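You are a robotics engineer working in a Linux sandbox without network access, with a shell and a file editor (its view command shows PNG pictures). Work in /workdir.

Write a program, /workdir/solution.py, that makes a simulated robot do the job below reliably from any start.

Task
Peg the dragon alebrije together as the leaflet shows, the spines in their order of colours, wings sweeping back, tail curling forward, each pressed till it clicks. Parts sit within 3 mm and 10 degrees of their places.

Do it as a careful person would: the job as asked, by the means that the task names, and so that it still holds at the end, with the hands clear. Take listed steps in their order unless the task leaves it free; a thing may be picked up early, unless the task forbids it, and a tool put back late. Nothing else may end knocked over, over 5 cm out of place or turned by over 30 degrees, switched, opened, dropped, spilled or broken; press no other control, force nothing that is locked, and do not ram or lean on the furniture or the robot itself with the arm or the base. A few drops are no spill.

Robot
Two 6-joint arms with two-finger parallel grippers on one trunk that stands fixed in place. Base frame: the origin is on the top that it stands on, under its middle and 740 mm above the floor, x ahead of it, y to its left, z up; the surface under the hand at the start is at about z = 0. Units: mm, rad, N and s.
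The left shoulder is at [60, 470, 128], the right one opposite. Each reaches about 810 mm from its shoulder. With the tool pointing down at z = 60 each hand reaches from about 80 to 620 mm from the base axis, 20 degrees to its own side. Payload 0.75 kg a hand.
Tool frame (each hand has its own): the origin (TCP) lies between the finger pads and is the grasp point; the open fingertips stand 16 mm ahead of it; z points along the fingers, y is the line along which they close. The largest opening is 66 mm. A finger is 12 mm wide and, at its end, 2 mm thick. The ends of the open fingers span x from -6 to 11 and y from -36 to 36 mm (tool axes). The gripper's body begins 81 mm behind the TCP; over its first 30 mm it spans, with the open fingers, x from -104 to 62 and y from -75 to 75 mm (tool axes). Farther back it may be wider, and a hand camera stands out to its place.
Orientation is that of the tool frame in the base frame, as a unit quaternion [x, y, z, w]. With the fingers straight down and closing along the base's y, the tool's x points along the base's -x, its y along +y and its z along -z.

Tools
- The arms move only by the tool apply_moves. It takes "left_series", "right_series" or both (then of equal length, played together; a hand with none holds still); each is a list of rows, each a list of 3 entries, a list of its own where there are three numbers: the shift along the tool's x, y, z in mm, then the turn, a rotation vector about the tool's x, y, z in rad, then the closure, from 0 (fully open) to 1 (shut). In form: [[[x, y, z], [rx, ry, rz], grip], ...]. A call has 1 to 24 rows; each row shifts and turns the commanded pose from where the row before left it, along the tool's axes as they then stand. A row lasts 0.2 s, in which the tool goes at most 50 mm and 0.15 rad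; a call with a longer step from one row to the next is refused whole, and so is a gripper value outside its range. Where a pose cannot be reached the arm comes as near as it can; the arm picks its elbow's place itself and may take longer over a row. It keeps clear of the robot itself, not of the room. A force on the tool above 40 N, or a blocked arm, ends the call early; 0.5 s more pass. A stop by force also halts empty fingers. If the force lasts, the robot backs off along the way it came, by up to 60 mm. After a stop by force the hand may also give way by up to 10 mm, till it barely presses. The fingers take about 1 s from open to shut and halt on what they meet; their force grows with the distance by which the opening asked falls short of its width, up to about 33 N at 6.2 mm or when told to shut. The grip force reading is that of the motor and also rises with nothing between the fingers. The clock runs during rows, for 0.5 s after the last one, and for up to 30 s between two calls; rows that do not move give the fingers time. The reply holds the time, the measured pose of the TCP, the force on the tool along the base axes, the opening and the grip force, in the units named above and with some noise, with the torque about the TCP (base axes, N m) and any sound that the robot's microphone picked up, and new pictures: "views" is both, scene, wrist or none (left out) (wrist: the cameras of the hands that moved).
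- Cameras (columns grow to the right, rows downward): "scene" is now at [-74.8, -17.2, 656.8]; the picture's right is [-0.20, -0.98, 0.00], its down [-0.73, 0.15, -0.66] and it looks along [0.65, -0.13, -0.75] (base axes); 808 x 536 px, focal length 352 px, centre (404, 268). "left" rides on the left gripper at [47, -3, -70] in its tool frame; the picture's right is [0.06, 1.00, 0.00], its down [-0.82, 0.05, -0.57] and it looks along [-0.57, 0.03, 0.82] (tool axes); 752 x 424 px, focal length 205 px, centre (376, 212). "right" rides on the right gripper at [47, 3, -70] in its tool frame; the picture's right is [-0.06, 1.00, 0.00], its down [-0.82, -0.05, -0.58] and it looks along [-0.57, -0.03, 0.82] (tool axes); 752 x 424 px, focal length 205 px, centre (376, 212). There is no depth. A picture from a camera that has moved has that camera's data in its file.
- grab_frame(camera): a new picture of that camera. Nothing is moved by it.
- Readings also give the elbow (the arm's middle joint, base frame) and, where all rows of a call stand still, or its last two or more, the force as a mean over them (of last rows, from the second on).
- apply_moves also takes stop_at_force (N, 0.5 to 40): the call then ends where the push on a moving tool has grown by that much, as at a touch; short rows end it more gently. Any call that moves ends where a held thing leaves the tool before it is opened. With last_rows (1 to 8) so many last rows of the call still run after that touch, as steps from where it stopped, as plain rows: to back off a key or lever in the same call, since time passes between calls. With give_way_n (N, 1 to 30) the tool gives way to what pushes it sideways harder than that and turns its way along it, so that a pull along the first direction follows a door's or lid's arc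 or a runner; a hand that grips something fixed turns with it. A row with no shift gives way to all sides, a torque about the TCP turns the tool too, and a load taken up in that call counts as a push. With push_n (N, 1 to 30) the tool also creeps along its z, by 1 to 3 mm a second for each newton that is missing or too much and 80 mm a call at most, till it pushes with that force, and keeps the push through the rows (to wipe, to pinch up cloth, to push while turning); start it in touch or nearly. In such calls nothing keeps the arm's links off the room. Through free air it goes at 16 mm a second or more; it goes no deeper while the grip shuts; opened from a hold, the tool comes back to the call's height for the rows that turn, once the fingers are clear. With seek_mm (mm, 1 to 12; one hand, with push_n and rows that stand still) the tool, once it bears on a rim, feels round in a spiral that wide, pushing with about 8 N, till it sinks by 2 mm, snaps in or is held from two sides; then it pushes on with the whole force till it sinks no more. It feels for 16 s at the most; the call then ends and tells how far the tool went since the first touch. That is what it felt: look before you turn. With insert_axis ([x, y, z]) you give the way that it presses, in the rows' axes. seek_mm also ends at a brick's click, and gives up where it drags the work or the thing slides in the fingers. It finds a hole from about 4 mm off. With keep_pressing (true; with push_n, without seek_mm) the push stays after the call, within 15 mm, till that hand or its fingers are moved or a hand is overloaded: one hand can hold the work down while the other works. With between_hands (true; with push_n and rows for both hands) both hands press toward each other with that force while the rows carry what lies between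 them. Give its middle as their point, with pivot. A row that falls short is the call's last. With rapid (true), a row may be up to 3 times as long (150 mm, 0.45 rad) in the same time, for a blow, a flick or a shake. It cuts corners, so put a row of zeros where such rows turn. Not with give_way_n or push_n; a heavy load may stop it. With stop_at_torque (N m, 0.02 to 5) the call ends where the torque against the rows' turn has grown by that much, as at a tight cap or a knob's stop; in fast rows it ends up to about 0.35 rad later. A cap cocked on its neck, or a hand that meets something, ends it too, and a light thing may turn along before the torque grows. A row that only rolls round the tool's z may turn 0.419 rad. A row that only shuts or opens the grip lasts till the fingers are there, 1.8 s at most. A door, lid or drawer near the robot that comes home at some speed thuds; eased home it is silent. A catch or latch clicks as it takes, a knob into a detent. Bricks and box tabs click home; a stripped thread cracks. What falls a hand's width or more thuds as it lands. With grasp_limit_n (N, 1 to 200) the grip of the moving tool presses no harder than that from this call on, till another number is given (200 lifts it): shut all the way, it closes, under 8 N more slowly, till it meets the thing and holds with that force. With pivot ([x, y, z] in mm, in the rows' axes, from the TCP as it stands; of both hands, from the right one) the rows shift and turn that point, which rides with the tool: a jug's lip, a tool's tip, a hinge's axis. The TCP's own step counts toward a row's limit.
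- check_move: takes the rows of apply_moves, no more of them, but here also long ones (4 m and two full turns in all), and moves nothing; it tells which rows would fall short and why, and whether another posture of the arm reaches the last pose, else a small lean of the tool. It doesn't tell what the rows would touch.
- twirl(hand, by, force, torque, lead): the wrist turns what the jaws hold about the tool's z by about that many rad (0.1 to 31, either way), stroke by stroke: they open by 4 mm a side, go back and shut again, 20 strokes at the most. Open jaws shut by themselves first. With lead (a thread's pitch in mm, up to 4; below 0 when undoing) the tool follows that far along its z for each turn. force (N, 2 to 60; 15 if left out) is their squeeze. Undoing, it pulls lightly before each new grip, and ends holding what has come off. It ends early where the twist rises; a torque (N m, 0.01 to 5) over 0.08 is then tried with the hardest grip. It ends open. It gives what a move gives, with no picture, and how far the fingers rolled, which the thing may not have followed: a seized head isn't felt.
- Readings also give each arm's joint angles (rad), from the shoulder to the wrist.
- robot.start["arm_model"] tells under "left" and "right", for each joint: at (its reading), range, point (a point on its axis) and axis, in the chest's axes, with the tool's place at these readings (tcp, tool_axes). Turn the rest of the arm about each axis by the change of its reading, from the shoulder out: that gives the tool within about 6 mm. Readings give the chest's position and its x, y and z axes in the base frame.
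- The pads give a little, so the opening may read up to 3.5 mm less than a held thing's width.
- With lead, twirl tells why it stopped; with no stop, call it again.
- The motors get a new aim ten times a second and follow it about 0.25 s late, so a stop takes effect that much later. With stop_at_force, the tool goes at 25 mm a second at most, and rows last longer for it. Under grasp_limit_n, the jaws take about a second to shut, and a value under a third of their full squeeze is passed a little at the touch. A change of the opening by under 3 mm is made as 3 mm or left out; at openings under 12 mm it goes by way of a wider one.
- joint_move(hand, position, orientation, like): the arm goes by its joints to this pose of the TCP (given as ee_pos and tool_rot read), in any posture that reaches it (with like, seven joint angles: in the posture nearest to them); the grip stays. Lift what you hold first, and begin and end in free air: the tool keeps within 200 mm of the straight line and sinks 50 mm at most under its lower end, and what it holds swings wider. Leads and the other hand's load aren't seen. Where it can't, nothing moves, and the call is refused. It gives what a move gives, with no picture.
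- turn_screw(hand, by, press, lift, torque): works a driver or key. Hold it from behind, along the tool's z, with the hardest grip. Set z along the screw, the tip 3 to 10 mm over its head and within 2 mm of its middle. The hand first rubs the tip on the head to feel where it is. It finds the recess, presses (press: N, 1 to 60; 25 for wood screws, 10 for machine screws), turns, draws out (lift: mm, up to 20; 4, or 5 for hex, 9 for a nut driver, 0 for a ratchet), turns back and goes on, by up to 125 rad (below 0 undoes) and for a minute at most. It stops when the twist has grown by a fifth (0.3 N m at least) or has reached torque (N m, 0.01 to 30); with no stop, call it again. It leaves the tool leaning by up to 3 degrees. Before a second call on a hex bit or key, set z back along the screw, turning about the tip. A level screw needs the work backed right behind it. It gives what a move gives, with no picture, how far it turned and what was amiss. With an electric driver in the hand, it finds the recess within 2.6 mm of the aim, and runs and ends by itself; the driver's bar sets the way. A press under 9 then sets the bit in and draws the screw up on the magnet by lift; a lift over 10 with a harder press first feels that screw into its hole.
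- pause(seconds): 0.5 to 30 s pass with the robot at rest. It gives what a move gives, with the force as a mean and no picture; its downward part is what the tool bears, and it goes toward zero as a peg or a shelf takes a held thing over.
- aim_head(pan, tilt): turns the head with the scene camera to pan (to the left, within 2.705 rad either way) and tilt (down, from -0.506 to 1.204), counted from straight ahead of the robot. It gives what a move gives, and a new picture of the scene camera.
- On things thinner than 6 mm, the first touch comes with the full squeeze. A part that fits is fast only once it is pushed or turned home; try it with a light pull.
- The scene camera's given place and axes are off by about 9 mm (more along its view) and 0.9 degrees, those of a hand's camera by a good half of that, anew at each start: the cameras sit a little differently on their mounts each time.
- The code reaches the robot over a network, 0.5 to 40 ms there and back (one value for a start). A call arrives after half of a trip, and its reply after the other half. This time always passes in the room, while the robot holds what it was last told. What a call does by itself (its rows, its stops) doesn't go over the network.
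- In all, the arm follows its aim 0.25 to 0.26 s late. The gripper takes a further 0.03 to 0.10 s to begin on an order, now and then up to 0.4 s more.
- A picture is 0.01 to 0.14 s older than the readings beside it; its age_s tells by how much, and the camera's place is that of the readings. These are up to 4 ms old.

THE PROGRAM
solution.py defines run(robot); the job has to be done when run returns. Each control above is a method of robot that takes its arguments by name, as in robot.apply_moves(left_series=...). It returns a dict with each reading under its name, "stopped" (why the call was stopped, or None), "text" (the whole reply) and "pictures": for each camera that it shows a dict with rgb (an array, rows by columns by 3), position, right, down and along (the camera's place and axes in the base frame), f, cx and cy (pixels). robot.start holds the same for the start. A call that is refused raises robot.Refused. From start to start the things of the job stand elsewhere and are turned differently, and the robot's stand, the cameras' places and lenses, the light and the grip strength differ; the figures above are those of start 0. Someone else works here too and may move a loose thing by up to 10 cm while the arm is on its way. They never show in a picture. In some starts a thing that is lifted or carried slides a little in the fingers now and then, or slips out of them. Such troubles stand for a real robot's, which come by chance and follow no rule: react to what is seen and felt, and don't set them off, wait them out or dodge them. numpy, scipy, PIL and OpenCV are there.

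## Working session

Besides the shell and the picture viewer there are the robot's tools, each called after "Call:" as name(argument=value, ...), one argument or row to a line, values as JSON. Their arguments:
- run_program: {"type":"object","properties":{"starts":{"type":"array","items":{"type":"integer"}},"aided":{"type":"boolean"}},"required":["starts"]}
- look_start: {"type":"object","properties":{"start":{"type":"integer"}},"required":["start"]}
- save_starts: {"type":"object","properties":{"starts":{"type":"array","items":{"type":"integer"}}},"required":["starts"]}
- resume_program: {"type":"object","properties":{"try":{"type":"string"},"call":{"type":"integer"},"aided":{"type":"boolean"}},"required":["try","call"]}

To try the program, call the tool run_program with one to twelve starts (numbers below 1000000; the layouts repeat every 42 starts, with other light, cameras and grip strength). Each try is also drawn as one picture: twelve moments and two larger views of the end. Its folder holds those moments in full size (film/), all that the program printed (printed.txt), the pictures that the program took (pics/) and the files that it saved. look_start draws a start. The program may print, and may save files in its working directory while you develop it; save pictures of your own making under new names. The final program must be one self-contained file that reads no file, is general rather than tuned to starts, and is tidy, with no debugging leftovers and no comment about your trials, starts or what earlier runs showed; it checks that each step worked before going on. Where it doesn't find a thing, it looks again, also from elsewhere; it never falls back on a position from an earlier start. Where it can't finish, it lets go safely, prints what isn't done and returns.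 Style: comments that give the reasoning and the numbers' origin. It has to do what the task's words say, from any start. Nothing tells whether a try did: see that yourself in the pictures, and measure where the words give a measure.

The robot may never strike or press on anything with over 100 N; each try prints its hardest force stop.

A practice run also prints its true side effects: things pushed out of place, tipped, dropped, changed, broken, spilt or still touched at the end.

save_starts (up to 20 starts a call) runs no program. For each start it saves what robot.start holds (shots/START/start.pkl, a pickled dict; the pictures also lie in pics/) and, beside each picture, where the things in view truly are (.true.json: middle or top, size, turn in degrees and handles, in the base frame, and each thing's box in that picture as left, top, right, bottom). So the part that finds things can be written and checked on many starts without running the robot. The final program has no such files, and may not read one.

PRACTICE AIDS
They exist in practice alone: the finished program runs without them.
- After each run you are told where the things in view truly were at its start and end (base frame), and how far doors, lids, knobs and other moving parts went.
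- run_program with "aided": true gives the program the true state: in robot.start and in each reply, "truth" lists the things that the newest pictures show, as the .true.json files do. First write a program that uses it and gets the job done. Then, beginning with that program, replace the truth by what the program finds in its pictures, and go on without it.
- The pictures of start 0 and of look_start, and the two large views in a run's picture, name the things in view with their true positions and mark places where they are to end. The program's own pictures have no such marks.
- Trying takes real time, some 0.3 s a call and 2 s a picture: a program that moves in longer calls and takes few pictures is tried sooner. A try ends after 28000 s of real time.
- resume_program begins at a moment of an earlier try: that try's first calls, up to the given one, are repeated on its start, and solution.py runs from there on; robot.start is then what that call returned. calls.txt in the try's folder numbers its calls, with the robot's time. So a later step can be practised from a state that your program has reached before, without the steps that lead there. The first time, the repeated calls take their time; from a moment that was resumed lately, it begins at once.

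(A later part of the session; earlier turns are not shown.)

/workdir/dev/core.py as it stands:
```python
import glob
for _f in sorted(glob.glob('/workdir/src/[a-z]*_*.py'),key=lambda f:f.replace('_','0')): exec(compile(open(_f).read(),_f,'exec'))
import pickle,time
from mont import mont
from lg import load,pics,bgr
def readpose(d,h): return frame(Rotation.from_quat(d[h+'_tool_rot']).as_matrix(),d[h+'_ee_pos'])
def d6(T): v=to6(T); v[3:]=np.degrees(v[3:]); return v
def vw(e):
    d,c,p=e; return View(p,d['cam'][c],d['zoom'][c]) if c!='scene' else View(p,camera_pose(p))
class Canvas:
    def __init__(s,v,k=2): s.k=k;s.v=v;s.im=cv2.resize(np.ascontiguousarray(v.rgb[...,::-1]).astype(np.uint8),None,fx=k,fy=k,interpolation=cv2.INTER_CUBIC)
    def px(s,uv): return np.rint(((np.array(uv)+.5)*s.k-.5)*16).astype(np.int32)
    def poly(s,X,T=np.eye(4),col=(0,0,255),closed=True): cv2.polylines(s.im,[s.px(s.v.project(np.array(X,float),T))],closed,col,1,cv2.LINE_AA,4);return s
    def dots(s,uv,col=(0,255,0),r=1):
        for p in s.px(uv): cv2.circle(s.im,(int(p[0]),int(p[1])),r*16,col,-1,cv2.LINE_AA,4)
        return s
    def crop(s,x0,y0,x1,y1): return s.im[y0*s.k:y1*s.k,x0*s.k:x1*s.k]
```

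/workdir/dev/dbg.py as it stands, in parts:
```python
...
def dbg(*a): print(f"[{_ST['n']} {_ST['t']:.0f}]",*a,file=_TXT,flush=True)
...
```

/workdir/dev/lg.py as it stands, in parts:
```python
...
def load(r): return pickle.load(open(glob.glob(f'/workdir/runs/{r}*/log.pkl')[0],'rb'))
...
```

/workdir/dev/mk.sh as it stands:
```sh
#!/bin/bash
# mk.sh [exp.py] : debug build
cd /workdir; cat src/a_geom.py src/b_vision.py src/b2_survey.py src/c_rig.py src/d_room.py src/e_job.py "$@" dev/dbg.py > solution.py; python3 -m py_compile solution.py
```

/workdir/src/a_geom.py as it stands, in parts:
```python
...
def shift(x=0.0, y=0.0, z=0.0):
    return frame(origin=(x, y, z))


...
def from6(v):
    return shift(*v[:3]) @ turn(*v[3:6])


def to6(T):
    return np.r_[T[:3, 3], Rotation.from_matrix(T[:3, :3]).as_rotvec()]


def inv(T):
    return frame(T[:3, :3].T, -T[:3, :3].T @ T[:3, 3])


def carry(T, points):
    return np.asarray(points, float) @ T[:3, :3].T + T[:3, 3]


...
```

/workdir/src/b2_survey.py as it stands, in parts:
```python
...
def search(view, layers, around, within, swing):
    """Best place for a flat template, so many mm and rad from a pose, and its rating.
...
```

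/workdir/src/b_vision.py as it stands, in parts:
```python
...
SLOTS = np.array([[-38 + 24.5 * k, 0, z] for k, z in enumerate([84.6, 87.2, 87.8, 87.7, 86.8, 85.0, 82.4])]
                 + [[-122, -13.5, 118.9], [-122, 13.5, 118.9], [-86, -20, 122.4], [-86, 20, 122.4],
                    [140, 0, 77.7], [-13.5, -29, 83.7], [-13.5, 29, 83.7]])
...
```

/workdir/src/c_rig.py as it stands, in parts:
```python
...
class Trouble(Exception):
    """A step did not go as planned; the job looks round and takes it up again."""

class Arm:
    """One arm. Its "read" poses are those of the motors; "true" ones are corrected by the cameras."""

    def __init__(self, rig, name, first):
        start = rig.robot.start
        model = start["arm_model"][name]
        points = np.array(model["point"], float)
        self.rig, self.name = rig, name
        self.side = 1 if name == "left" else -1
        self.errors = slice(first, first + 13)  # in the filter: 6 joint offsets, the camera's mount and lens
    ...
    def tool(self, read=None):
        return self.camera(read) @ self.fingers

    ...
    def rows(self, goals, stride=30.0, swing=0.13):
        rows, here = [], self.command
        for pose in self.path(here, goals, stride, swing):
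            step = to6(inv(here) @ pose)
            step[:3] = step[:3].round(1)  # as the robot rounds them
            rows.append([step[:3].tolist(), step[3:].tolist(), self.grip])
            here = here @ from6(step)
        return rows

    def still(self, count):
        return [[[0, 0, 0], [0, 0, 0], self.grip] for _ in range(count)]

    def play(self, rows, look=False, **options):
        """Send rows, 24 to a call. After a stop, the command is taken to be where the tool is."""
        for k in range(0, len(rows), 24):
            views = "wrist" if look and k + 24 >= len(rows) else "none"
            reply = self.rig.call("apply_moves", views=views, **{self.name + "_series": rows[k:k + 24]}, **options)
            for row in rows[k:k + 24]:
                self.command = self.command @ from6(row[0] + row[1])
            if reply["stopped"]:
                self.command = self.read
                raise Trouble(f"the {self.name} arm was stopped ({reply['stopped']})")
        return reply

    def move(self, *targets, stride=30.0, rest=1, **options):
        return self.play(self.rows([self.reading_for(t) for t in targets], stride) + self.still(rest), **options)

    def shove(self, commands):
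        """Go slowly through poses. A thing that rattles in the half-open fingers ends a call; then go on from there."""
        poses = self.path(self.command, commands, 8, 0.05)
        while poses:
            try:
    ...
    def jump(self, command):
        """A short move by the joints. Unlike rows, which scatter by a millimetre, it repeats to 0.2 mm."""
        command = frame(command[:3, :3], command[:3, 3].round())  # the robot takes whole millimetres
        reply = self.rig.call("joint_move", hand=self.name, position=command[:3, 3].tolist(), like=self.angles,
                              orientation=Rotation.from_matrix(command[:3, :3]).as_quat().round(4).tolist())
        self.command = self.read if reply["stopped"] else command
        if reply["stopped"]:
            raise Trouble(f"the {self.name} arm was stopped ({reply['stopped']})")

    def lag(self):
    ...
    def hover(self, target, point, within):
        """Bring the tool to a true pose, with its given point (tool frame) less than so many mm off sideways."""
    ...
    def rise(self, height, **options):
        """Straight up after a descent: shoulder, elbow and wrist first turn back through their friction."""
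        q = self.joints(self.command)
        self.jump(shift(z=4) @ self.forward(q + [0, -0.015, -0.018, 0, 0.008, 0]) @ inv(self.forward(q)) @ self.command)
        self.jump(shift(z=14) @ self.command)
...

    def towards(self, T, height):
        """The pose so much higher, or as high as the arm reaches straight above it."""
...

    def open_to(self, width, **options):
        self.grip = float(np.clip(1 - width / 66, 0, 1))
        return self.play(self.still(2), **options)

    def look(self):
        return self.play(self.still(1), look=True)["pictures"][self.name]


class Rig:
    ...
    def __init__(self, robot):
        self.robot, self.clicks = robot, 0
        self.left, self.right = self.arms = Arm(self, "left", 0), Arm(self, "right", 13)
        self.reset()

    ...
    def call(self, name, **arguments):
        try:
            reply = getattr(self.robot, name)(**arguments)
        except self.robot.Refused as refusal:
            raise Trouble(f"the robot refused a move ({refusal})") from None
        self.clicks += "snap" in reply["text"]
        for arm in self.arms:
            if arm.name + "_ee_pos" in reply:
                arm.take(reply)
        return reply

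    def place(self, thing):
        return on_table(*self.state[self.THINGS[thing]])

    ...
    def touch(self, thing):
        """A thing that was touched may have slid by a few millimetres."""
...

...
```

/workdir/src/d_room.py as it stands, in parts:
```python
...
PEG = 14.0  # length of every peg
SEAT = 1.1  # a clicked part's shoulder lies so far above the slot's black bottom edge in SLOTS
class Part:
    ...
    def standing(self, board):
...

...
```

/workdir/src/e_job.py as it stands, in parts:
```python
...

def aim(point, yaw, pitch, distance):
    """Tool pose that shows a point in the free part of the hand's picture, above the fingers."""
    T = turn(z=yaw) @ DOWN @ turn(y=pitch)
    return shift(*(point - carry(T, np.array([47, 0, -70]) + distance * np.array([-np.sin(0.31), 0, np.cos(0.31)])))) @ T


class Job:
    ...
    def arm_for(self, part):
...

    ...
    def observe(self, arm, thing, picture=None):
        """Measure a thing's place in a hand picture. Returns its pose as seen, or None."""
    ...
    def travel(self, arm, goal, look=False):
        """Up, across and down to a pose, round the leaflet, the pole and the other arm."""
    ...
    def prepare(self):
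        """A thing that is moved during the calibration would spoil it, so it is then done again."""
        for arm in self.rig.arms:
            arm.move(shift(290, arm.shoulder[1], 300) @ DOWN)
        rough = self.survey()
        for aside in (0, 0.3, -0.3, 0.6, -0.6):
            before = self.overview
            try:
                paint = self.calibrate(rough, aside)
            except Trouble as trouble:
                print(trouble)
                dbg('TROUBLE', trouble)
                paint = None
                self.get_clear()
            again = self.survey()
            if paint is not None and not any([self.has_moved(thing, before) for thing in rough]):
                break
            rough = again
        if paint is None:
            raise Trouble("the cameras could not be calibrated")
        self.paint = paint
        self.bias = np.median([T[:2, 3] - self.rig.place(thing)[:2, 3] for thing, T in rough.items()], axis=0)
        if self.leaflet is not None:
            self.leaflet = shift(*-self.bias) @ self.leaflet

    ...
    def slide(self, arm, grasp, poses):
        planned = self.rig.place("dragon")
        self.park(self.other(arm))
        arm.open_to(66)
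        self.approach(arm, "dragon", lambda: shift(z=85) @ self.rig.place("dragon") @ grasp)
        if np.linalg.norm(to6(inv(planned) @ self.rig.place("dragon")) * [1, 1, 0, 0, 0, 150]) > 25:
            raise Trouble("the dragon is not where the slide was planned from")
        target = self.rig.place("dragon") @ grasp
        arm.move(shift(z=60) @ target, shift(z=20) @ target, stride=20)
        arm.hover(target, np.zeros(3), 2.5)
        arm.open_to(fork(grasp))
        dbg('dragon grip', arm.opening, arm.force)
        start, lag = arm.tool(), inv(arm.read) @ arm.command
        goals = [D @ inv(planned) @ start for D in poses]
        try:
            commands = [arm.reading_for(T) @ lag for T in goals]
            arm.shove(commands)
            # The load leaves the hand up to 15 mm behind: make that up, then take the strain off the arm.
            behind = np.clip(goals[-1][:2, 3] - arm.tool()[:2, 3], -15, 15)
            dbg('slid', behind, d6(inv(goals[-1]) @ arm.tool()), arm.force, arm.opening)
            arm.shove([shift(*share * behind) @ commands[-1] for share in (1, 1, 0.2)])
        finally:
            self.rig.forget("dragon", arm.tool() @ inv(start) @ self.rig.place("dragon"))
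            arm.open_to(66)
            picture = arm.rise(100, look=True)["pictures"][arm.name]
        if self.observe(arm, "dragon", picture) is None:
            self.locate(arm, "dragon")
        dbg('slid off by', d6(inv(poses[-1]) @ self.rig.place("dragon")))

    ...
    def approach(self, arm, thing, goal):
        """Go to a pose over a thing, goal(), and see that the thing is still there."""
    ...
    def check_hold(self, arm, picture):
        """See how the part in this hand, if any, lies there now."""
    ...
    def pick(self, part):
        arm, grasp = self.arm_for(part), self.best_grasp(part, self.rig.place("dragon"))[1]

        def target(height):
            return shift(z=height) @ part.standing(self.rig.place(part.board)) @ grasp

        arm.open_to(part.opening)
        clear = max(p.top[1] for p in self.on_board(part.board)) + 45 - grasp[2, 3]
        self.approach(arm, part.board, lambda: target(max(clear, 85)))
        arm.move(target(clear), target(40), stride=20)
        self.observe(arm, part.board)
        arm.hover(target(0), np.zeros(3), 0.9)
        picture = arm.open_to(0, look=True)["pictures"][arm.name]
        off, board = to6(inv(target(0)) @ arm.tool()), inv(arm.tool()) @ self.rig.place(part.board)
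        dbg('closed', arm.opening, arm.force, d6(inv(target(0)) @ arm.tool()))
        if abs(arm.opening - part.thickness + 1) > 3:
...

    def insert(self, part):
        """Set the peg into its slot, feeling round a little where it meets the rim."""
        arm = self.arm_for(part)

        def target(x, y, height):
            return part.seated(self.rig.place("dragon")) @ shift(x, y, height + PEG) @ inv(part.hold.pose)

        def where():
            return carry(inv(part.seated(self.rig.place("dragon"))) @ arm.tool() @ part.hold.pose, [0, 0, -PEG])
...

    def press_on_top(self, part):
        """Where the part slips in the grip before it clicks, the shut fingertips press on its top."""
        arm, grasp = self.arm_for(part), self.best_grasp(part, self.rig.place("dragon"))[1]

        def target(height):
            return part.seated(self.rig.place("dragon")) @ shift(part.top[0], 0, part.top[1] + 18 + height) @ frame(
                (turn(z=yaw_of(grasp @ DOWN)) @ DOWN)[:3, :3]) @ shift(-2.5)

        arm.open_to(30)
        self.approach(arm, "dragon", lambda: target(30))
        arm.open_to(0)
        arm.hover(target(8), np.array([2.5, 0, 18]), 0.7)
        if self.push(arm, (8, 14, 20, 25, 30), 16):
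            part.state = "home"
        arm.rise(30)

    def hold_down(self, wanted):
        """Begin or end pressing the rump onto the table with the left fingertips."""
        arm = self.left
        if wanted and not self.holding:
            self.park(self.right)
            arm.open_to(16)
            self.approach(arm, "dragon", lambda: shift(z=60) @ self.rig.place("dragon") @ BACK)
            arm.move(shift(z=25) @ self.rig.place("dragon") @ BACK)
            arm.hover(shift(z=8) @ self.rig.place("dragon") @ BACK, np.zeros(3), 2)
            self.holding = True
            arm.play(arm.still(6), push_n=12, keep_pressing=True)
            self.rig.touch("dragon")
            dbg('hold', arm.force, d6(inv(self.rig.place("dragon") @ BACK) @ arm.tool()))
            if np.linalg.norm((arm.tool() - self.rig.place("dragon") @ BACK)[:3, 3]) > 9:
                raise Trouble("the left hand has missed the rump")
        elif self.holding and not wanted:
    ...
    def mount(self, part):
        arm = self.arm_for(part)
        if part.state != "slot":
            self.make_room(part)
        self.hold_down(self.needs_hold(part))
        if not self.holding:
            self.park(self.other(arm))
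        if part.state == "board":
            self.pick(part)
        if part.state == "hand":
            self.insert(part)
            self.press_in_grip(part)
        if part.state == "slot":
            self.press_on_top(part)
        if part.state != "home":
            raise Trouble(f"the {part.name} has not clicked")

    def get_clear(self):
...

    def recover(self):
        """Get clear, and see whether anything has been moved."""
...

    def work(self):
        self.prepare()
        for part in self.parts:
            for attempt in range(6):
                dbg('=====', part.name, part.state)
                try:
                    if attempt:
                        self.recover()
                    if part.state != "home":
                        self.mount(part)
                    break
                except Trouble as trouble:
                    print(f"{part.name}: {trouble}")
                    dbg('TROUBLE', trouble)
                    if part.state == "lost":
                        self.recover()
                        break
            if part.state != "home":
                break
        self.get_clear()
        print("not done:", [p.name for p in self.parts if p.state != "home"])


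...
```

```bash
cd /workdir; cat > dev/ck.py <<'E'
import sys,glob,re
for g in sys.argv[1:]:
  for f in sorted(glob.glob(f'/workdir/runs/{g}*/dbg.txt')):
    out=[];cur=None;snap=False;top=False;last=0
    for l in open(f):
        if '=====' in l: cur=l.split('=====')[1].split()[0][:2];top=False;last=0
        if 'heard: snap' in l: snap=True
        m=re.search(r'press (\d+) (\S+) \[\s*(\S+)\s+(\S+)\s+(\S+)\s*\]',l)
        if m:
            F=int(m[1])
            if F<last or (last and F==8): top=True
            last=F
            if snap: out.append(f"{cur}{F}{'T' if top else ''}");snap=False
    print(f.split('/')[-2],' '.join(out))
E
python3 dev/ck.py 034 035 036 037; grep -B8 -A3 thud runs/03[5-7]*/dbg.txt | cut -c1-220 | head -20
```

```text
034_start0 
034_start1 re30 or8 ye8 gr30 bl24 pu24 pi24 ho18 ho20 ea24 ea24
034_start2 
034_start3 re18 or24 ye13 gr13 bl24 pu24 pi8 ho13 ho18 ea24 ea18 ta18 wi8 wi24
034_start5 re24 or20T ye20T gr24 bl8 pu24 pi8 ho13 ho8 ea8 ea18 ta8 wi24 wi18
034_start6 re24 or18 ye18 gr8 bl8 pu8 pi24 ho18 ho18 ea24 ea13 ta8 wi24
035_start0 re24 or13 ye24 gr24 bl24 pu24 pi13 ho20T ho20T ea13 ea13
035_start1 re24 or8 ye18 gr30 bl24 pu24 pi24 ho8T ho20T ea24 ea24 ta18 wi8 wi24
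035_start2 re24 or13 ye13 gr8 bl24 pu8 pi8 ho14T ho20T ea24 ea24 ta13 wi8 wi8
035_start6 re24 or13 ye18 gr8 bl8 pu8 pi24 ho20T ho20T ea24 ea18 ta13 wi24 wi8
036_start0 re24 or13 ye24 gr24 bl24 pu24 pi13 ho20T ho20T ea8 ea8 ta13 wi8 wi8
036_start13 re18 or13 ye24 gr18 bl18 pu13 pi18 ho20T ho20T ea24 ea24 ta18 wi8 wi8
036_start16 re24 or24 ye13 gr24 bl13 pu24 pi18
036_start27 
036_start37 
036_start8 
037_start16 re24 or24 ye13 gr24 bl13 pu24 pi18 ho20T
037_start27 re18 or8 ye8 gr30 bl24 pu18 pi30 ho20T ho20T ea24 ea18
037_start30 re13 or24 ye30 gr24 bl24 pu24 pi30 ho8 ho20T ea24 ea18 ta18 wi18 wi24
037_start37 re24 or24 ye24 gr24 bl8 pu8 pi8 ho14T ho14T ea24 ea30 ta13 wi24 wi24
037_start8 re18 or24 ye24 gr24 bl24 pu24 pi18 ho14T ho14T ea18 ea8 ta18 wi18 wi18
runs/037_start16/dbg.txt-[747 995]   held 0.71 [-16.9    5.7    7.43] [-21.58   3.88   7.41] 10.1
runs/037_start16/dbg.txt-[747 995] NOT SEEN dragon
runs/037_start16/dbg.txt-[751 999]   hover [[-1.3, 0.2, -2.0], [-0.3, -0.1, 0.0]] [-0.07  0.11  0.31]
runs/037_start16/dbg.txt-[752 1000] PECK horn (-4, 0) 5 [-4.29 -0.13  3.99] [-4.6  -0.06  2.21] 28.7
runs/037_start16/dbg.txt-[755 1002] TROUBLE the horn did not find its slot
runs/037_start16/dbg.txt-[755 1002] ===== horn hand
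runs/037_start16/dbg.txt-[759 1006]   travel left [286.82 464.77 298.7 ] room 124 0
runs/037_start16/dbg.txt-[760 1010]   travel right [ 285.24 -471.36  298.35] room 75 0
runs/037_start16/dbg.txt:[761 1016] REPLY None ['heard: thud']
runs/037_start16/dbg.txt-[763 1018] PIC 119 scene
runs/037_start16/dbg.txt-[763 1018] rough dragon 0.66 [ 291.06 -278.45] 30.938720666323952
runs/037_start16/dbg.txt-[763 1018] rough left board 0.94 [303.41 312.61] -65.97284193310252
```

```bash
cd /workdir; python3 - <<'E'
import re
p='src/c_rig.py'; s=open(p).read()
s=s.replace('''class Arm:
    """One arm.''','''class Rattle(Trouble):
    """A call has ended because something came loose from the fingers."""


class Arm:
    """One arm.''')
s=s.replace('''            for row in rows[k:k + 24]:
                self.command = self.command @ from6(row[0] + row[1])
            if reply["stopped"]:
                self.command = self.read
                raise Trouble(f"the {self.name} arm was stopped ({reply['stopped']})")
        return reply
''','''            for row in rows[k:k + 24]:
                self.command = self.command @ from6(row[0] + row[1])
            self.heed(reply)
            if "out of reach" in reply["text"]:  # the rows have lost their footing: set the command anew
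                self.jump(self.read)
        return reply

    def heed(self, reply):
        """After a stop, the robot's command is where the tool is."""
        if reply["stopped"]:
            self.command = self.read
            kind = Rattle if "left the tool" in reply["stopped"] else Trouble
            raise kind(f"the {self.name} arm was stopped ({reply['stopped']})")
''')
s=s.replace('''        """Send rows, 24 to a call. After a stop, the command is taken to be where the tool is."""''','''        """Send rows, 24 to a call."""''')
s=s.replace('''            except Trouble as trouble:
                if "left the tool" not in str(trouble):
                    raise
                poses =''','''            except Rattle:
                poses =''')
s=s.replace('''        self.command = self.read if reply["stopped"] else command
        if reply["stopped"]:
            raise Trouble(f"the {self.name} arm was stopped ({reply['stopped']})")
''','''        self.command = command
        self.heed(reply)
''')
s=s.replace('''        self.grip = float(np.clip(1 - width / 66, 0, 1))
        return self.play(self.still(2), **options)
''','''        self.grip = float(np.clip(1 - width / 66, 0, 1))
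        try:
            return self.play(self.still(2), **options)
        except Rattle:
            return self.play(self.still(2), **options)
''')
s=s.replace('self.robot, self.clicks = robot, 0','self.robot, self.clicked = robot, False')
s=s.replace('self.clicks += "snap" in reply["text"]','self.clicked |= "snap" in reply["text"]')
open(p,'w').write(s)

p='src/e_job.py'; s=open(p).read()
s=s.replace('''self.approach(arm, "dragon", lambda: shift(z=85) @ self.rig.place("dragon") @ grasp)''','''self.approach(arm, "dragon", lambda: arm.towards(self.rig.place("dragon") @ grasp, 85))''')
s=s.replace('''        arm.move(shift(z=60) @ target, shift(z=20) @ target, stride=20)
        arm.hover(target, np.zeros(3), 2.5)''','''        arm.move(arm.towards(target, 60), shift(z=20) @ target, stride=20)
        arm.hover(target, np.zeros(3), 2.5)''')
a=s.index('    def insert(self, part):'); b=s.index('    def press_on_top')
s=s[:a]+'''    def insert(self, part, thing, seat):
        """Set the peg half way into its hole, feeling round where it meets the rim. seat(T) is the part's place in the thing."""
        arm = self.arm_for(part)

        def target(x, y, height):
            return seat(self.rig.place(thing)) @ shift(x, y, height + PEG) @ inv(part.hold.pose)

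        def depth():
            return PEG - (inv(seat(self.rig.place(thing))) @ arm.tool() @ part.hold.pose)[2, 3]

        # Where the camera would look past an end of the dragon, the first look is taken from nearer its middle.
        eye = carry(inv(self.rig.place(thing)) @ target(0, 0, 0), [47, 0, -70])[0]
        self.approach(arm, thing, lambda: target(np.clip(eye, -140, 130) - eye, 0, 64))
        arm.move(target(0, 0, 55), target(0, 0, 24), stride=20)
        unseen = 0
        for x, y in FEELING:
            picture = arm.look()
            self.check_hold(arm, picture)
            unseen = unseen + 1 if self.observe(arm, thing, picture) is None else 0
            if unseen > 3:
                break
            arm.hover(target(x, y, 4), carry(part.hold.pose, [0, 0, -PEG]), 0.55)
            log, step, free = [depth()], depth() - 4.5, min(arm.force[2], 5)
            # The rim stops the tip at a depth of about 1 mm; friction alone may hold the arm up too.
            for _ in range(6):
                arm.jump(shift(z=step) @ arm.command)
                log += [depth(), arm.force[2]]
                step = -2.5
                if depth() > 6.5 or arm.force[2] > free + (5 if depth() < 4 else 8):
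                    break
            dbg('PECK', part.name, (x, y), round(free), np.array(log))
            self.rig.touch(thing)
            if depth() > 6.5 or self.rig.clicked:
                return
            arm.rise(25)
        raise Trouble(f"the {part.name} did not find its hole in the {thing}")

    def push(self, arm, forces, depth):
        """Press harder and harder until a click; then take the load off again."""
        command, start = arm.command, arm.tool()[2, 3]
        self.rig.touch("dragon")
        for force in forces:
            if self.rig.clicked or start - arm.tool()[2, 3] > depth:
                break
            arm.play(arm.still(6), push_n=force)
            dbg('  press', force, round(start - arm.tool()[2, 3], 1), arm.force, arm.opening)
        arm.jump(shift(z=arm.tool()[2, 3] - start - 2) @ command)

    def press_in_grip(self, part):
        arm = self.arm_for(part)
        left = (arm.tool() @ part.hold.pose)[2, 3] - SLOTS[part.slot, 2] - SEAT
        try:
            # The fingers slip from about 22 N; on a horn they do so from 16 N, and turn it.
            self.push(arm, (8, 12) if part.name == "horn" else (8, 13, 18, 24, 30), left + 4)
        finally:  # whatever happens, the hand must not lift the dragon by this part
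            arm.open_to(part.thickness + 9)
            part.state, part.hold = "home" if self.rig.clicked else "slot", None
        arm.rise(part.top[1] + 30)

'''+s[b:]
s=s.replace('''        if self.push(arm, (8, 14, 20, 25, 30), 16):
            part.state = "home"
        arm.rise(30)
''','''        try:
            self.push(arm, (8, 14, 20, 25, 30), 16)
        finally:
            part.state = "home" if self.rig.clicked else "slot"
        arm.rise(30)

    def put_back(self, part):
        """Stand the part in its socket again; failing that, let go of it just over the board."""
        arm = self.arm_for(part)
        try:
            self.insert(part, part.board, part.standing)
            state = "board"
        except Trouble:
            self.travel(arm, shift(z=PEG + 4) @ part.standing(self.rig.place(part.board)) @ inv(part.hold.pose))
            state = "lost"
        arm.open_to(part.opening)
        part.state, part.hold = state, None
        arm.rise(100)
''')
s=s.replace('''            self.insert(part)
''','''            self.insert(part, "dragon", part.seated)
''')
s=s.replace('''        arm.open_to(part.opening)
        clear = max(''','''        self.rig.clicked = False
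        arm.open_to(part.opening)
        clear = max(''')
a=s.index('    def work(self):')
s=s[:a]+'''    def persist(self, part):
        """Mount a part, taking it up again after each trouble."""
        for attempt in range(6):
            dbg('=====', part.name, part.state)
            try:
                if attempt:
                    self.recover()
                if attempt == 3 and part.state == "hand":  # a fresh grip shows anew how the part lies
                    self.put_back(part)
                if part.state not in ("home", "lost"):
                    self.mount(part)
                return
            except Trouble as trouble:
                print(f"{part.name}: {trouble}")
                dbg('TROUBLE', trouble)

    def work(self):
        try:
            self.prepare()
            for part in self.parts:
                self.persist(part)
                if part.state != "home":
                    if part.state == "hand":
                        self.put_back(part)
                    break
        except Trouble as trouble:
            print(trouble)
        try:
            self.get_clear()
        except Trouble as trouble:
            print(trouble)
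        missing = [p.name for p in self.parts if p.state != "home"]
        print("Not done: " + ", ".join(missing) if missing else "All parts have clicked home.")


def run(robot):
    Job(robot).work()
'''
s=s.replace('''

def aim(point''','''# A slot takes a tip from 1.3 mm off. Along the pads (x), where the part can slide, the search goes wider.
FEELING = ((0, 0), (0, 0), (2, 0), (-2, 0), (0, 1.6), (0, -1.6), (4, 0), (-4, 0),
           (2, 1.6), (-2, -1.6), (2, -1.6), (-2, 1.6), (6, 0), (-6, 0))


def aim(point''',1)
open(p,'w').write(s)
E
grep -n "clicks" src/*.py dev/dbg.py; sed -n 1,12p src/e_job.py; cat dev/st1.py
```

```text
src/e_job.py:500:        """Where the part slips in the grip before it clicks, the shut fingertips press on its top."""
# ---------------------------------------------------------------------------
# The job
# ---------------------------------------------------------------------------

CRUISE = 255.0  # at this height of the TCP, a carried peg passes 20 mm over the finished dragon
# A slot takes a tip from 1.3 mm off. Along the pads (x), where the part can slide, the search goes wider.
FEELING = ((0, 0), (0, 0), (2, 0), (-2, 0), (0, 1.6), (0, -1.6), (4, 0), (-4, 0),
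           (2, 1.6), (-2, -1.6), (2, -1.6), (-2, 1.6), (6, 0), (-6, 0))


def aim(point, yaw, pitch, distance):
    """Tool pose that shows a point in the free part of the hand's picture, above the fingers."""
import re,glob,sys,os
# st1.py GLOBS : per part, tracked slide at first peck and number of pecks
for g in sys.argv[1:]:
  for f in sorted(glob.glob(f'/workdir/runs/{g}*/dbg.txt')):
    o=[];held=None;cur=None
    for l in open(f):
        if ' closed ' in l: cur=None
        if ' held ' in l and 'REPLY' not in l and 'TROUBLE' not in l:
            v=re.findall(r'\[([^\]]*)\]',l);held=[float(x) for x in v[2].split()]+[float(l.split()[3])]
        if ' PECK ' in l:
            if cur is None: cur=[l.split()[3][:2],held,0];o.append(cur)
            cur[2]+=1
    print(os.path.basename(os.path.dirname(f)).replace('_start','/'),' '.join(f"{n}{'' if max(abs(h[0]),abs(h[1])/2)<0.8 else f'({h[0]:.0f},{h[1]:.0f},{h[2]:.0f} q{h[3]:.1f})'}{'' if c==1 else f'*{c}'}" for n,h,c in o))
```

```bash
cd /workdir; python3 - <<'E'
p='src/c_rig.py'; s=open(p).read()
s=s.replace('''            if "out of reach" in reply["text"]:  # the rows have lost their footing: set the command anew
                self.jump(self.read)
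''','''            if "out of reach" in reply["text"]:
                self.jump(self.read)  # rows count from the command, which is no longer known
                raise Trouble(f"the {self.name} arm fell short")
''')
s=s.replace('''            step = to6(inv(here) @ pose)
            step[:3]''','''            wrist = carry(pose, [0, 0, -self.hand]) - self.shoulder
            beyond = max(1 - (self.upper + self.fore - 4) / np.linalg.norm(wrist), 0)  # the elbow stays a little bent
            step = to6(inv(here) @ shift(*-beyond * wrist) @ pose)
            step[:3]''')
open(p,'w').write(s)
E
bash dev/mk.sh
```

```text
(no output)
```

Call:
run_program(
  starts=[16,27,7,9,10,11,12,14],
  aided=true,
)

```text
start 16: the program ran to its end; ended at 848 s after 587 calls; force stops 0; side effects: none; picture: runs/038_start16/film.png
truly, at the start (base frame, mm): dragon body middle [251.0, 11.0, 62.0], turned -160.0 degrees; red spine middle [291.0, 376.0, 28.0], turned -66.0 degrees; orange spine middle [246.0, 328.0, 31.0], turned -66.0 degrees; yellow spine middle [332.0, 285.0, 34.0], turned -66.0 degrees; green spine middle [287.0, 237.0, 35.0], turned -66.0 degrees; blue spine middle [226.0, 374.0, 34.0], turned -66.0 degrees; purple spine middle [311.0, 330.0, 31.0], turned -66.0 degrees; pink spine middle [267.0, 283.0, 28.0], turned -66.0 degrees; white horn middle [320.0, -391.0, 34.0], turned -111.0 degrees; yellow ear middle [356.0, -298.0, 39.0], turned -111.0 degrees; orange wing middle [382.0, -342.0, 56.0], turned -111.0 degrees; white horn middle [303.0, -438.0, 34.0], turned -111.0 degrees; yellow ear middle [338.0, -345.0, 39.0], turned -111.0 degrees; orange wing middle [419.0, -356.0, 56.0], turned -111.0 degrees; green tail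 middle [366.0, -454.0, 63.0], turned -111.0 degrees; leaflet middle [556.0, 3.0, 133.0], turned -85.0 degrees
truly, at the end (base frame, mm): dragon body middle [272.0, -47.0, 62.0], turned 160.0 degrees; red spine middle [307.0, -60.0, 96.0], turned 160.0 degrees; orange spine middle [284.0, -52.0, 101.0], turned 160.0 degrees; yellow spine middle [261.0, -43.0, 104.0], turned 160.0 degrees; green spine middle [238.0, -35.0, 105.0], turned 160.0 degrees; blue spine middle [215.0, -27.0, 103.0], turned 160.0 degrees; purple spine middle [192.0, -18.0, 99.0], turned 160.0 degrees; pink spine middle [169.0, -10.0, 94.0], turned 160.0 degrees; white horn middle [381.0, -102.0, 137.0], turned 175.0 degrees; yellow ear middle [345.0, -95.0, 145.0], turned 160.0 degrees; orange wing middle [266.0, -14.0, 125.0], turned 160.0 degrees; white horn middle [391.0, -76.0, 137.0], turned -173.0 degrees; yellow ear middle [359.0, -58.0, 145.0], turned 160.0 degrees; orange wing middle [247.0, -69.0, 125.0], turned 159.0 degrees; green tail middle [126.0, 6.0, 124.0], turned 160.0 degrees; wing drying board middle [362.0, -379.0, 9.0], turned -111.0 degrees
All parts have clicked home.

start 27: the program ran to its end; ended at 896 s after 645 calls; force stops 0; side effects: none; picture: runs/038_start27/film.png
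truly, at the start (base frame, mm): dragon body middle [280.0, -50.0, 62.0], turned -102.0 degrees; red spine middle [300.0, 339.0, 28.0], turned -118.0 degrees; orange spine middle [235.0, 344.0, 31.0], turned -118.0 degrees; yellow spine middle [253.0, 250.0, 34.0], turned -118.0 degrees; green spine middle [189.0, 256.0, 35.0], turned -118.0 degrees; blue spine middle [259.0, 389.0, 34.0], turned -118.0 degrees; purple spine middle [277.0, 294.0, 31.0], turned -118.0 degrees; pink spine middle [212.0, 300.0, 28.0], turned -118.0 degrees; white horn middle [302.0, -434.0, 34.0], turned -58.0 degrees; yellow ear middle [249.0, -349.0, 39.0], turned -58.0 degrees; orange wing middle [300.0, -355.0, 56.0], turned -58.0 degrees; white horn middle [329.0, -476.0, 34.0], turned -58.0 degrees; yellow ear middle [276.0, -391.0, 39.0], turned -58.0 degrees; orange wing middle [334.0, -334.0, 56.0], turned -58.0 degrees; green tail middle [380.0, -435.0, 63.0], turned -58.0 degrees; leaflet middle [589.0, -48.0, 133.0], turned -75.0 degrees
truly, at the end (base frame, mm): dragon body middle [269.0, -40.0, 62.0], turned 159.0 degrees; red spine middle [304.0, -54.0, 96.0], turned 159.0 degrees; orange spine middle [281.0, -45.0, 101.0], turned 159.0 degrees; yellow spine middle [258.0, -36.0, 104.0], turned 159.0 degrees; green spine middle [236.0, -28.0, 105.0], turned 159.0 degrees; blue spine middle [213.0, -19.0, 103.0], turned 159.0 degrees; purple spine middle [190.0, -10.0, 99.0], turned 159.0 degrees; pink spine middle [167.0, -1.0, 94.0], turned 158.0 degrees; white horn middle [378.0, -96.0, 137.0], turned 141.0 degrees; yellow ear middle [342.0, -90.0, 145.0], turned 159.0 degrees; orange wing middle [264.0, -7.0, 125.0], turned 159.0 degrees; white horn middle [388.0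, -71.0, 137.0], turned 153.0 degrees; yellow ear middle [356.0, -52.0, 145.0], turned 159.0 degrees; orange wing middle [243.0, -62.0, 125.0], turned 159.0 degrees; green tail middle [125.0, 15.0, 124.0], turned 159.0 degrees; wing drying board middle [325.0, -391.0, 9.0], turned -58.0 degrees
tail: the tail did not find its hole in the dragon
All parts have clicked home.

start 7: the program ran to its end; ended at 804 s after 558 calls; force stops 0; side effects: none; picture: runs/038_start7/film.png
truly, at the start (base frame, mm): dragon body middle [298.0, -7.0, 62.0], turned 69.0 degrees; red spine middle [346.0, 398.0, 28.0], turned -116.0 degrees; orange spine middle [282.0, 402.0, 31.0], turned -116.0 degrees; yellow spine middle [302.0, 308.0, 34.0], turned -116.0 degrees; green spine middle [237.0, 312.0, 35.0], turned -116.0 degrees; blue spine middle [304.0, 447.0, 34.0], turned -116.0 degrees; purple spine middle [324.0, 353.0, 31.0], turned -116.0 degrees; pink spine middle [259.0, 357.0, 28.0], turned -116.0 degrees; white horn middle [349.0, -356.0, 34.0], turned -97.0 degrees; yellow ear middle [362.0, -257.0, 39.0], turned -97.0 degrees; orange wing middle [397.0, -294.0, 56.0], turned -97.0 degrees; white horn middle [343.0, -406.0, 34.0], turned -97.0 degrees; yellow ear middle [355.0, -307.0, 39.0], turned -97.0 degrees; orange wing middle [437.0, -299.0, 56.0], turned -97.0 degrees; green tail middle [408.0, -406.0, 63.0], turned -97.0 degrees; spine drying board middle [297.0, 366.0, 9.0], turned -116.0 degrees
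truly, at the end (base frame, mm): dragon body middle [186.0, -114.0, 62.0], turned 45.0 degrees; red spine middle [160.0, -140.0, 96.0], turned 45.0 degrees; orange spine middle [177.0, -123.0, 101.0], turned 45.0 degrees; yellow spine middle [194.0, -106.0, 104.0], turned 45.0 degrees; green spine middle [212.0, -88.0, 105.0], turned 45.0 degrees; blue spine middle [229.0, -71.0, 103.0], turned 45.0 degrees; purple spine middle [246.0, -53.0, 99.0], turned 45.0 degrees; pink spine middle [263.0, -36.0, 94.0], turned 45.0 degrees; white horn middle [91.0, -190.0, 137.0], turned 46.0 degrees; yellow ear middle [112.0, -160.0, 145.0], turned 45.0 degrees; orange wing middle [218.0, -123.0, 125.0], turned 45.0 degrees; white horn middle [110.0, -209.0, 137.0], turned 45.0 degrees; yellow ear middle [140.0, -188.0, 145.0], turned 45.0 degrees; orange wing middle [177.0, -81.0, 125.0], turned 46.0 degrees; green tail middle [295.0, -4.0, 124.0], turned 45.0 degrees; spine drying board middle [296.0, 367.0, 9.0], turned -115.0 degrees
All parts have clicked home.

start 9: the program ran to its end; ended at 871 s after 561 calls; force stops 0; side effects: none; picture: runs/038_start9/film.png
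truly, at the start (base frame, mm): dragon body middle [219.0, -46.0, 62.0], turned 51.0 degrees; red spine middle [432.0, 322.0, 28.0], turned -99.0 degrees; orange spine middle [369.0, 306.0, 31.0], turned -99.0 degrees; yellow spine middle [417.0, 223.0, 34.0], turned -99.0 degrees; green spine middle [354.0, 207.0, 35.0], turned -99.0 degrees; blue spine middle [377.0, 356.0, 34.0], turned -99.0 degrees; purple spine middle [425.0, 272.0, 31.0], turned -99.0 degrees; pink spine middle [361.0, 257.0, 28.0], turned -99.0 degrees; white horn middle [239.0, -401.0, 34.0], turned -95.0 degrees; yellow ear middle [248.0, -302.0, 39.0], turned -95.0 degrees; orange wing middle [285.0, -337.0, 56.0], turned -95.0 degrees; white horn middle [235.0, -451.0, 34.0], turned -95.0 degrees; yellow ear middle [244.0, -352.0, 39.0], turned -95.0 degrees; orange wing middle [325.0, -341.0, 56.0], turned -95.0 degrees; green tail middle [300.0, -449.0, 63.0], turned -95.0 degrees; spine drying board middle [395.0, 277.0, 9.0], turned -99.0 degrees
truly, at the end (base frame, mm): dragon body middle [131.0, -95.0, 62.0], turned 64.0 degrees; red spine middle [114.0, -129.0, 96.0], turned 64.0 degrees; orange spine middle [125.0, -107.0, 101.0], turned 64.0 degrees; yellow spine middle [136.0, -85.0, 104.0], turned 64.0 degrees; green spine middle [147.0, -63.0, 105.0], turned 64.0 degrees; blue spine middle [158.0, -41.0, 103.0], turned 64.0 degrees; purple spine middle [169.0, -19.0, 99.0], turned 64.0 degrees; pink spine middle [179.0, 3.0, 94.0], turned 63.0 degrees; white horn middle [65.0, -198.0, 137.0], turned 57.0 degrees; yellow ear middle [75.0, -163.0, 145.0], turned 64.0 degrees; orange wing middle [287.0, -335.0, 56.0], turned -94.0 degrees; white horn middle [89.0, -210.0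, 137.0], turned 64.0 degrees; yellow ear middle [111.0, -181.0, 145.0], turned 64.0 degrees; orange wing middle [325.0, -337.0, 56.0], turned -94.0 degrees; green tail middle [199.0, 43.0, 126.0], turned 64.0 degrees; wing drying board middle [277.0, -377.0, 9.0], turned -94.0 degrees
tail: the robot refused a move (it found no way there; nothing moved)
tail: the robot refused a move (it found no way there; nothing moved)
tail: the robot refused a move (it found no way there; nothing moved)
tail: the robot refused a move (it found no way there; nothing moved)
tail: the robot refused a move (it found no way there; nothing moved)
tail: the robot refused a move (it found no way there; nothing moved)
Not done: tail, wing, wing

start 10: the program ran to its end; ended at 820 s after 525 calls; force stops 0; side effects: none; picture: runs/038_start10/film.png
truly, at the start (base frame, mm): dragon body middle [292.0, -106.0, 62.0], turned 74.0 degrees; red spine middle [225.0, 263.0, 28.0], turned -106.0 degrees; orange spine middle [161.0, 256.0, 31.0], turned -106.0 degrees; yellow spine middle [197.0, 167.0, 34.0], turned -106.0 degrees; green spine middle [132.0, 160.0, 35.0], turned -106.0 degrees; blue spine middle [175.0, 304.0, 34.0], turned -106.0 degrees; purple spine middle [211.0, 215.0, 31.0], turned -106.0 degrees; pink spine middle [147.0, 208.0, 28.0], turned -106.0 degrees; white horn middle [262.0, -420.0, 34.0], turned -126.0 degrees; yellow ear middle [321.0, -339.0, 39.0], turned -126.0 degrees; orange wing middle [334.0, -389.0, 56.0], turned -126.0 degrees; white horn middle [232.0, -460.0, 34.0], turned -126.0 degrees; yellow ear middle [291.0, -380.0, 39.0], turned -126.0 degrees; orange wing middle [366.0, -413.0, 56.0], turned -126.0 degrees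; green tail middle [289.0, -492.0, 63.0], turned -126.0 degrees; wing drying board middle [305.0, -420.0, 9.0], turned -126.0 degrees
truly, at the end (base frame, mm): dragon body middle [264.0, -156.0, 62.0], turned 77.0 degrees; red spine middle [255.0, -193.0, 96.0], turned 77.0 degrees; orange spine middle [261.0, -169.0, 101.0], turned 77.0 degrees; yellow spine middle [267.0, -145.0, 104.0], turned 77.0 degrees; green spine middle [272.0, -121.0, 105.0], turned 77.0 degrees; blue spine middle [278.0, -97.0, 103.0], turned 77.0 degrees; purple spine middle [283.0, -73.0, 99.0], turned 77.0 degrees; pink spine middle [289.0, -49.0, 94.0], turned 77.0 degrees; white horn middle [223.0, -271.0, 137.0], turned 81.0 degrees; yellow ear middle [225.0, -235.0, 145.0], turned 77.0 degrees; orange wing middle [296.0, -147.0, 125.0], turned 77.0 degrees; white horn middle [249.0, -277.0, 137.0], turned 78.0 degrees; yellow ear middle [264.0, -244.0, 145.0], turned 77.0 degrees; orange wing middle [239.0, -133.0, 125.0], turned 77.0 degrees; green tail middle [299.0, -5.0, 124.0], turned 77.0 degrees; wing drying board middle [305.0, -418.0, 9.0], turned -126.0 degrees
All parts have clicked home.

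start 11: the program ran to its end; ended at 936 s after 661 calls; force stops 1, the hardest at 42 N; side effects: none; picture: runs/038_start11/film.png
truly, at the start (base frame, mm): dragon body middle [252.0, 61.0, 62.0], turned 158.0 degrees; red spine middle [336.0, 409.0, 28.0], turned -100.0 degrees; orange spine middle [272.0, 395.0, 31.0], turned -100.0 degrees; yellow spine middle [318.0, 310.0, 34.0], turned -100.0 degrees; green spine middle [255.0, 296.0, 35.0], turned -100.0 degrees; blue spine middle [281.0, 444.0, 34.0], turned -100.0 degrees; purple spine middle [327.0, 359.0, 31.0], turned -100.0 degrees; pink spine middle [263.0, 345.0, 28.0], turned -100.0 degrees; white horn middle [238.0, -347.0, 34.0], turned -113.0 degrees; yellow ear middle [277.0, -255.0, 39.0], turned -113.0 degrees; orange wing middle [301.0, -300.0, 56.0], turned -113.0 degrees; white horn middle [219.0, -393.0, 34.0], turned -113.0 degrees; yellow ear middle [257.0, -301.0, 39.0], turned -113.0 degrees; orange wing middle [338.0, -315.0, 56.0], turned -113.0 degrees; green tail middle [282.0, -411.0, 63.0], turned -113.0 degrees; spine drying board middle [297.0, 365.0, 9.0], turned -100.0 degrees
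truly, at the end (base frame, mm): dragon body middle [303.0, -61.0, 62.0], turned 124.0 degrees; red spine middle [325.0, -92.0, 96.0], turned 124.0 degrees; orange spine middle [311.0, -72.0, 101.0], turned 124.0 degrees; yellow spine middle [297.0, -52.0, 104.0], turned 124.0 degrees; green spine middle [283.0, -31.0, 105.0], turned 124.0 degrees; blue spine middle [269.0, -11.0, 103.0], turned 124.0 degrees; purple spine middle [256.0, 9.0, 99.0], turned 124.0 degrees; pink spine middle [242.0, 29.0, 94.0], turned 124.0 degrees; white horn middle [361.0, -169.0, 137.0], turned 124.0 degrees; yellow ear middle [335.0, -143.0, 145.0], turned 124.0 degrees; orange wing middle [318.0, -31.0, 125.0], turned 124.0 degrees; white horn middle [383.0, -154.0, 137.0], turned 127.0 degrees; yellow ear middle [368.0, -120.0, 145.0], turned 124.0 degrees; orange wing middle [270.0, -64.0, 125.0], turned 124.0 degrees; green tail middle [216.0, 67.0, 124.0], turned 124.0 degrees; spine drying board middle [303.0, 364.0, 9.0], turned -100.0 degrees
purple spine: the left arm was stopped (stopped in row 6 (left hand): the force on the tool passed its limit at 42 N (the readings are from after the stop); the commanded pose is now the measured one)
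All parts have clicked home.

start 12: the program ran to its end; ended at 832 s after 593 calls; force stops 0; side effects: none; picture: runs/038_start12/film.png
truly, at the start (base frame, mm): dragon body middle [299.0, 32.0, 62.0], turned 95.0 degrees; red spine middle [276.0, 386.0, 28.0], turned -93.0 degrees; orange spine middle [214.0, 365.0, 31.0], turned -93.0 degrees; yellow spine middle [270.0, 286.0, 34.0], turned -93.0 degrees; green spine middle [208.0, 265.0, 35.0], turned -93.0 degrees; blue spine middle [217.0, 414.0, 34.0], turned -93.0 degrees; purple spine middle [273.0, 336.0, 31.0], turned -93.0 degrees; pink spine middle [211.0, 315.0, 28.0], turned -93.0 degrees; white horn middle [299.0, -335.0, 34.0], turned -84.0 degrees; yellow ear middle [288.0, -236.0, 39.0], turned -84.0 degrees; orange wing middle [332.0, -264.0, 56.0], turned -84.0 degrees; white horn middle [304.0, -385.0, 34.0], turned -84.0 degrees; yellow ear middle [294.0, -286.0, 39.0], turned -84.0 degrees; orange wing middle [371.0, -259.0, 56.0], turned -84.0 degrees; green tail middle [368.0, -370.0, 63.0], turned -84.0 degrees; spine drying board middle [243.0, 338.0, 9.0], turned -93.0 degrees
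truly, at the end (base frame, mm): dragon body middle [290.0, -61.0, 62.0], turned 145.0 degrees; red spine middle [320.0, -83.0, 96.0], turned 145.0 degrees; orange spine middle [300.0, -69.0, 101.0], turned 145.0 degrees; yellow spine middle [280.0, -55.0, 104.0], turned 145.0 degrees; green spine middle [260.0, -41.0, 105.0], turned 145.0 degrees; blue spine middle [240.0, -27.0, 103.0], turned 145.0 degrees; purple spine middle [220.0, -13.0, 99.0], turned 145.0 degrees; pink spine middle [200.0, 1.0, 94.0], turned 145.0 degrees; white horn middle [382.0, -142.0, 137.0], turned 145.0 degrees; yellow ear middle [349.0, -126.0, 145.0], turned 145.0 degrees; orange wing middle [293.0, -28.0, 125.0], turned 145.0 degrees; white horn middle [397.0, -119.0, 137.0], turned 152.0 degrees; yellow ear middle [371.0, -93.0, 145.0], turned 146.0 degrees; orange wing middle [260.0, -76.0, 125.0], turned 145.0 degrees; green tail middle [162.0, 27.0, 124.0], turned 145.0 degrees; spine drying board middle [248.0, 336.0, 9.0], turned -93.0 degrees
All parts have clicked home.

start 14: the program ran to its end; ended at 922 s after 631 calls; force stops 0; side effects: none; picture: runs/038_start14/film.png
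truly, at the start (base frame, mm): dragon body middle [305.0, -84.0, 62.0], turned 157.0 degrees; red spine middle [250.0, 279.0, 28.0], turned -93.0 degrees; orange spine middle [189.0, 257.0, 31.0], turned -93.0 degrees; yellow spine middle [245.0, 179.0, 34.0], turned -93.0 degrees; green spine middle [183.0, 157.0, 35.0], turned -93.0 degrees; blue spine middle [191.0, 307.0, 34.0], turned -93.0 degrees; purple spine middle [247.0, 229.0, 31.0], turned -93.0 degrees; pink spine middle [186.0, 207.0, 28.0], turned -93.0 degrees; white horn middle [335.0, -446.0, 34.0], turned -118.0 degrees; yellow ear middle [382.0, -357.0, 39.0], turned -118.0 degrees; orange wing middle [402.0, -405.0, 56.0], turned -118.0 degrees; white horn middle [311.0, -490.0, 34.0], turned -118.0 degrees; yellow ear middle [358.0, -401.0, 39.0], turned -118.0 degrees; orange wing middle [437.0, -423.0, 56.0], turned -118.0 degrees; green tail middle [372.0, -513.0, 63.0], turned -118.0 degrees; spine drying board middle [217.0, 230.0, 9.0], turned -93.0 degrees
truly, at the end (base frame, mm): dragon body middle [236.0, -64.0, 62.0], turned 135.0 degrees; red spine middle [263.0, -91.0, 96.0], turned 135.0 degrees; orange spine middle [245.0, -74.0, 101.0], turned 135.0 degrees; yellow spine middle [228.0, -56.0, 104.0], turned 135.0 degrees; green spine middle [211.0, -39.0, 105.0], turned 135.0 degrees; blue spine middle [194.0, -21.0, 103.0], turned 135.0 degrees; purple spine middle [176.0, -4.0, 99.0], turned 135.0 degrees; pink spine middle [159.0, 13.0, 94.0], turned 135.0 degrees; white horn middle [312.0, -160.0, 137.0], turned 150.0 degrees; yellow ear middle [282.0, -139.0, 145.0], turned 135.0 degrees; orange wing middle [245.0, -32.0, 125.0], turned 135.0 degrees; white horn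 middle [331.0, -141.0, 137.0], turned 151.0 degrees; yellow ear middle [311.0, -111.0, 145.0], turned 135.0 degrees; orange wing middle [204.0, -73.0, 125.0], turned 135.0 degrees; green tail middle [127.0, 45.0, 124.0], turned 135.0 degrees; wing drying board middle [385.0, -438.0, 9.0], turned -119.0 degrees
horn: the horn has not clicked
All parts have clicked home.
```

```bash
cd /workdir; cat dev/tr.py; grep -n "=====" runs/038_start14/dbg.txt | sed -n 8,12p; python3 - <<'E'
import pickle
L=pickle.load(open('/workdir/runs/038_start14/log.pkl','rb'))
for e in L:
    if e.get('truth'):
        t=[x for x in e['truth'] if 'horn' in x.get('name','')]
        if t and e['n']>280: print(e['n'],t[0]);break
E
```

```text
from core import *
import sys
# tr.py RUN name arm n0 n1 : truth of the part nearest to the tool, in the tool frame
L=load(sys.argv[1]);name,arm=sys.argv[2:4];n0,n1=map(int,sys.argv[4:6]);k=-1
for d in L:
    k+=len(d['pictures'])
    if d['pictures'] and n0<=d['n']<=n1:
        T=d['tool'][arm];c=[t for t in d['truth'] if name in t['name']]
        if not c: continue
        t=min(c,key=lambda t:np.linalg.norm(t['centre']-T[:3,3]))
        print(d['n'],'pic',k,carry(inv(T),t['centre']).round(1),'yaw',t['yaw'],'rel',round(np.degrees(wrap(np.radians(t['yaw'])-yaw_of(T@DOWN)))),'tilt',t['tilt'],'z',t['centre'][2],'op',d[arm+'_grip_width'])
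271:[289 445] ===== horn board
308:[344 519] ===== horn slot
331:[375 571] ===== horn board
363:[418 632] ===== ear board
391:[450 674] ===== ear board
281 {'name': 'white horn', 'centre': [335.0, -446.0, 34.0], 'size': [12.0, 12.0, 60.0], 'yaw': -118.0, 'tilt': 0, 'foot_top_z': [4.0, 64.0]}
```

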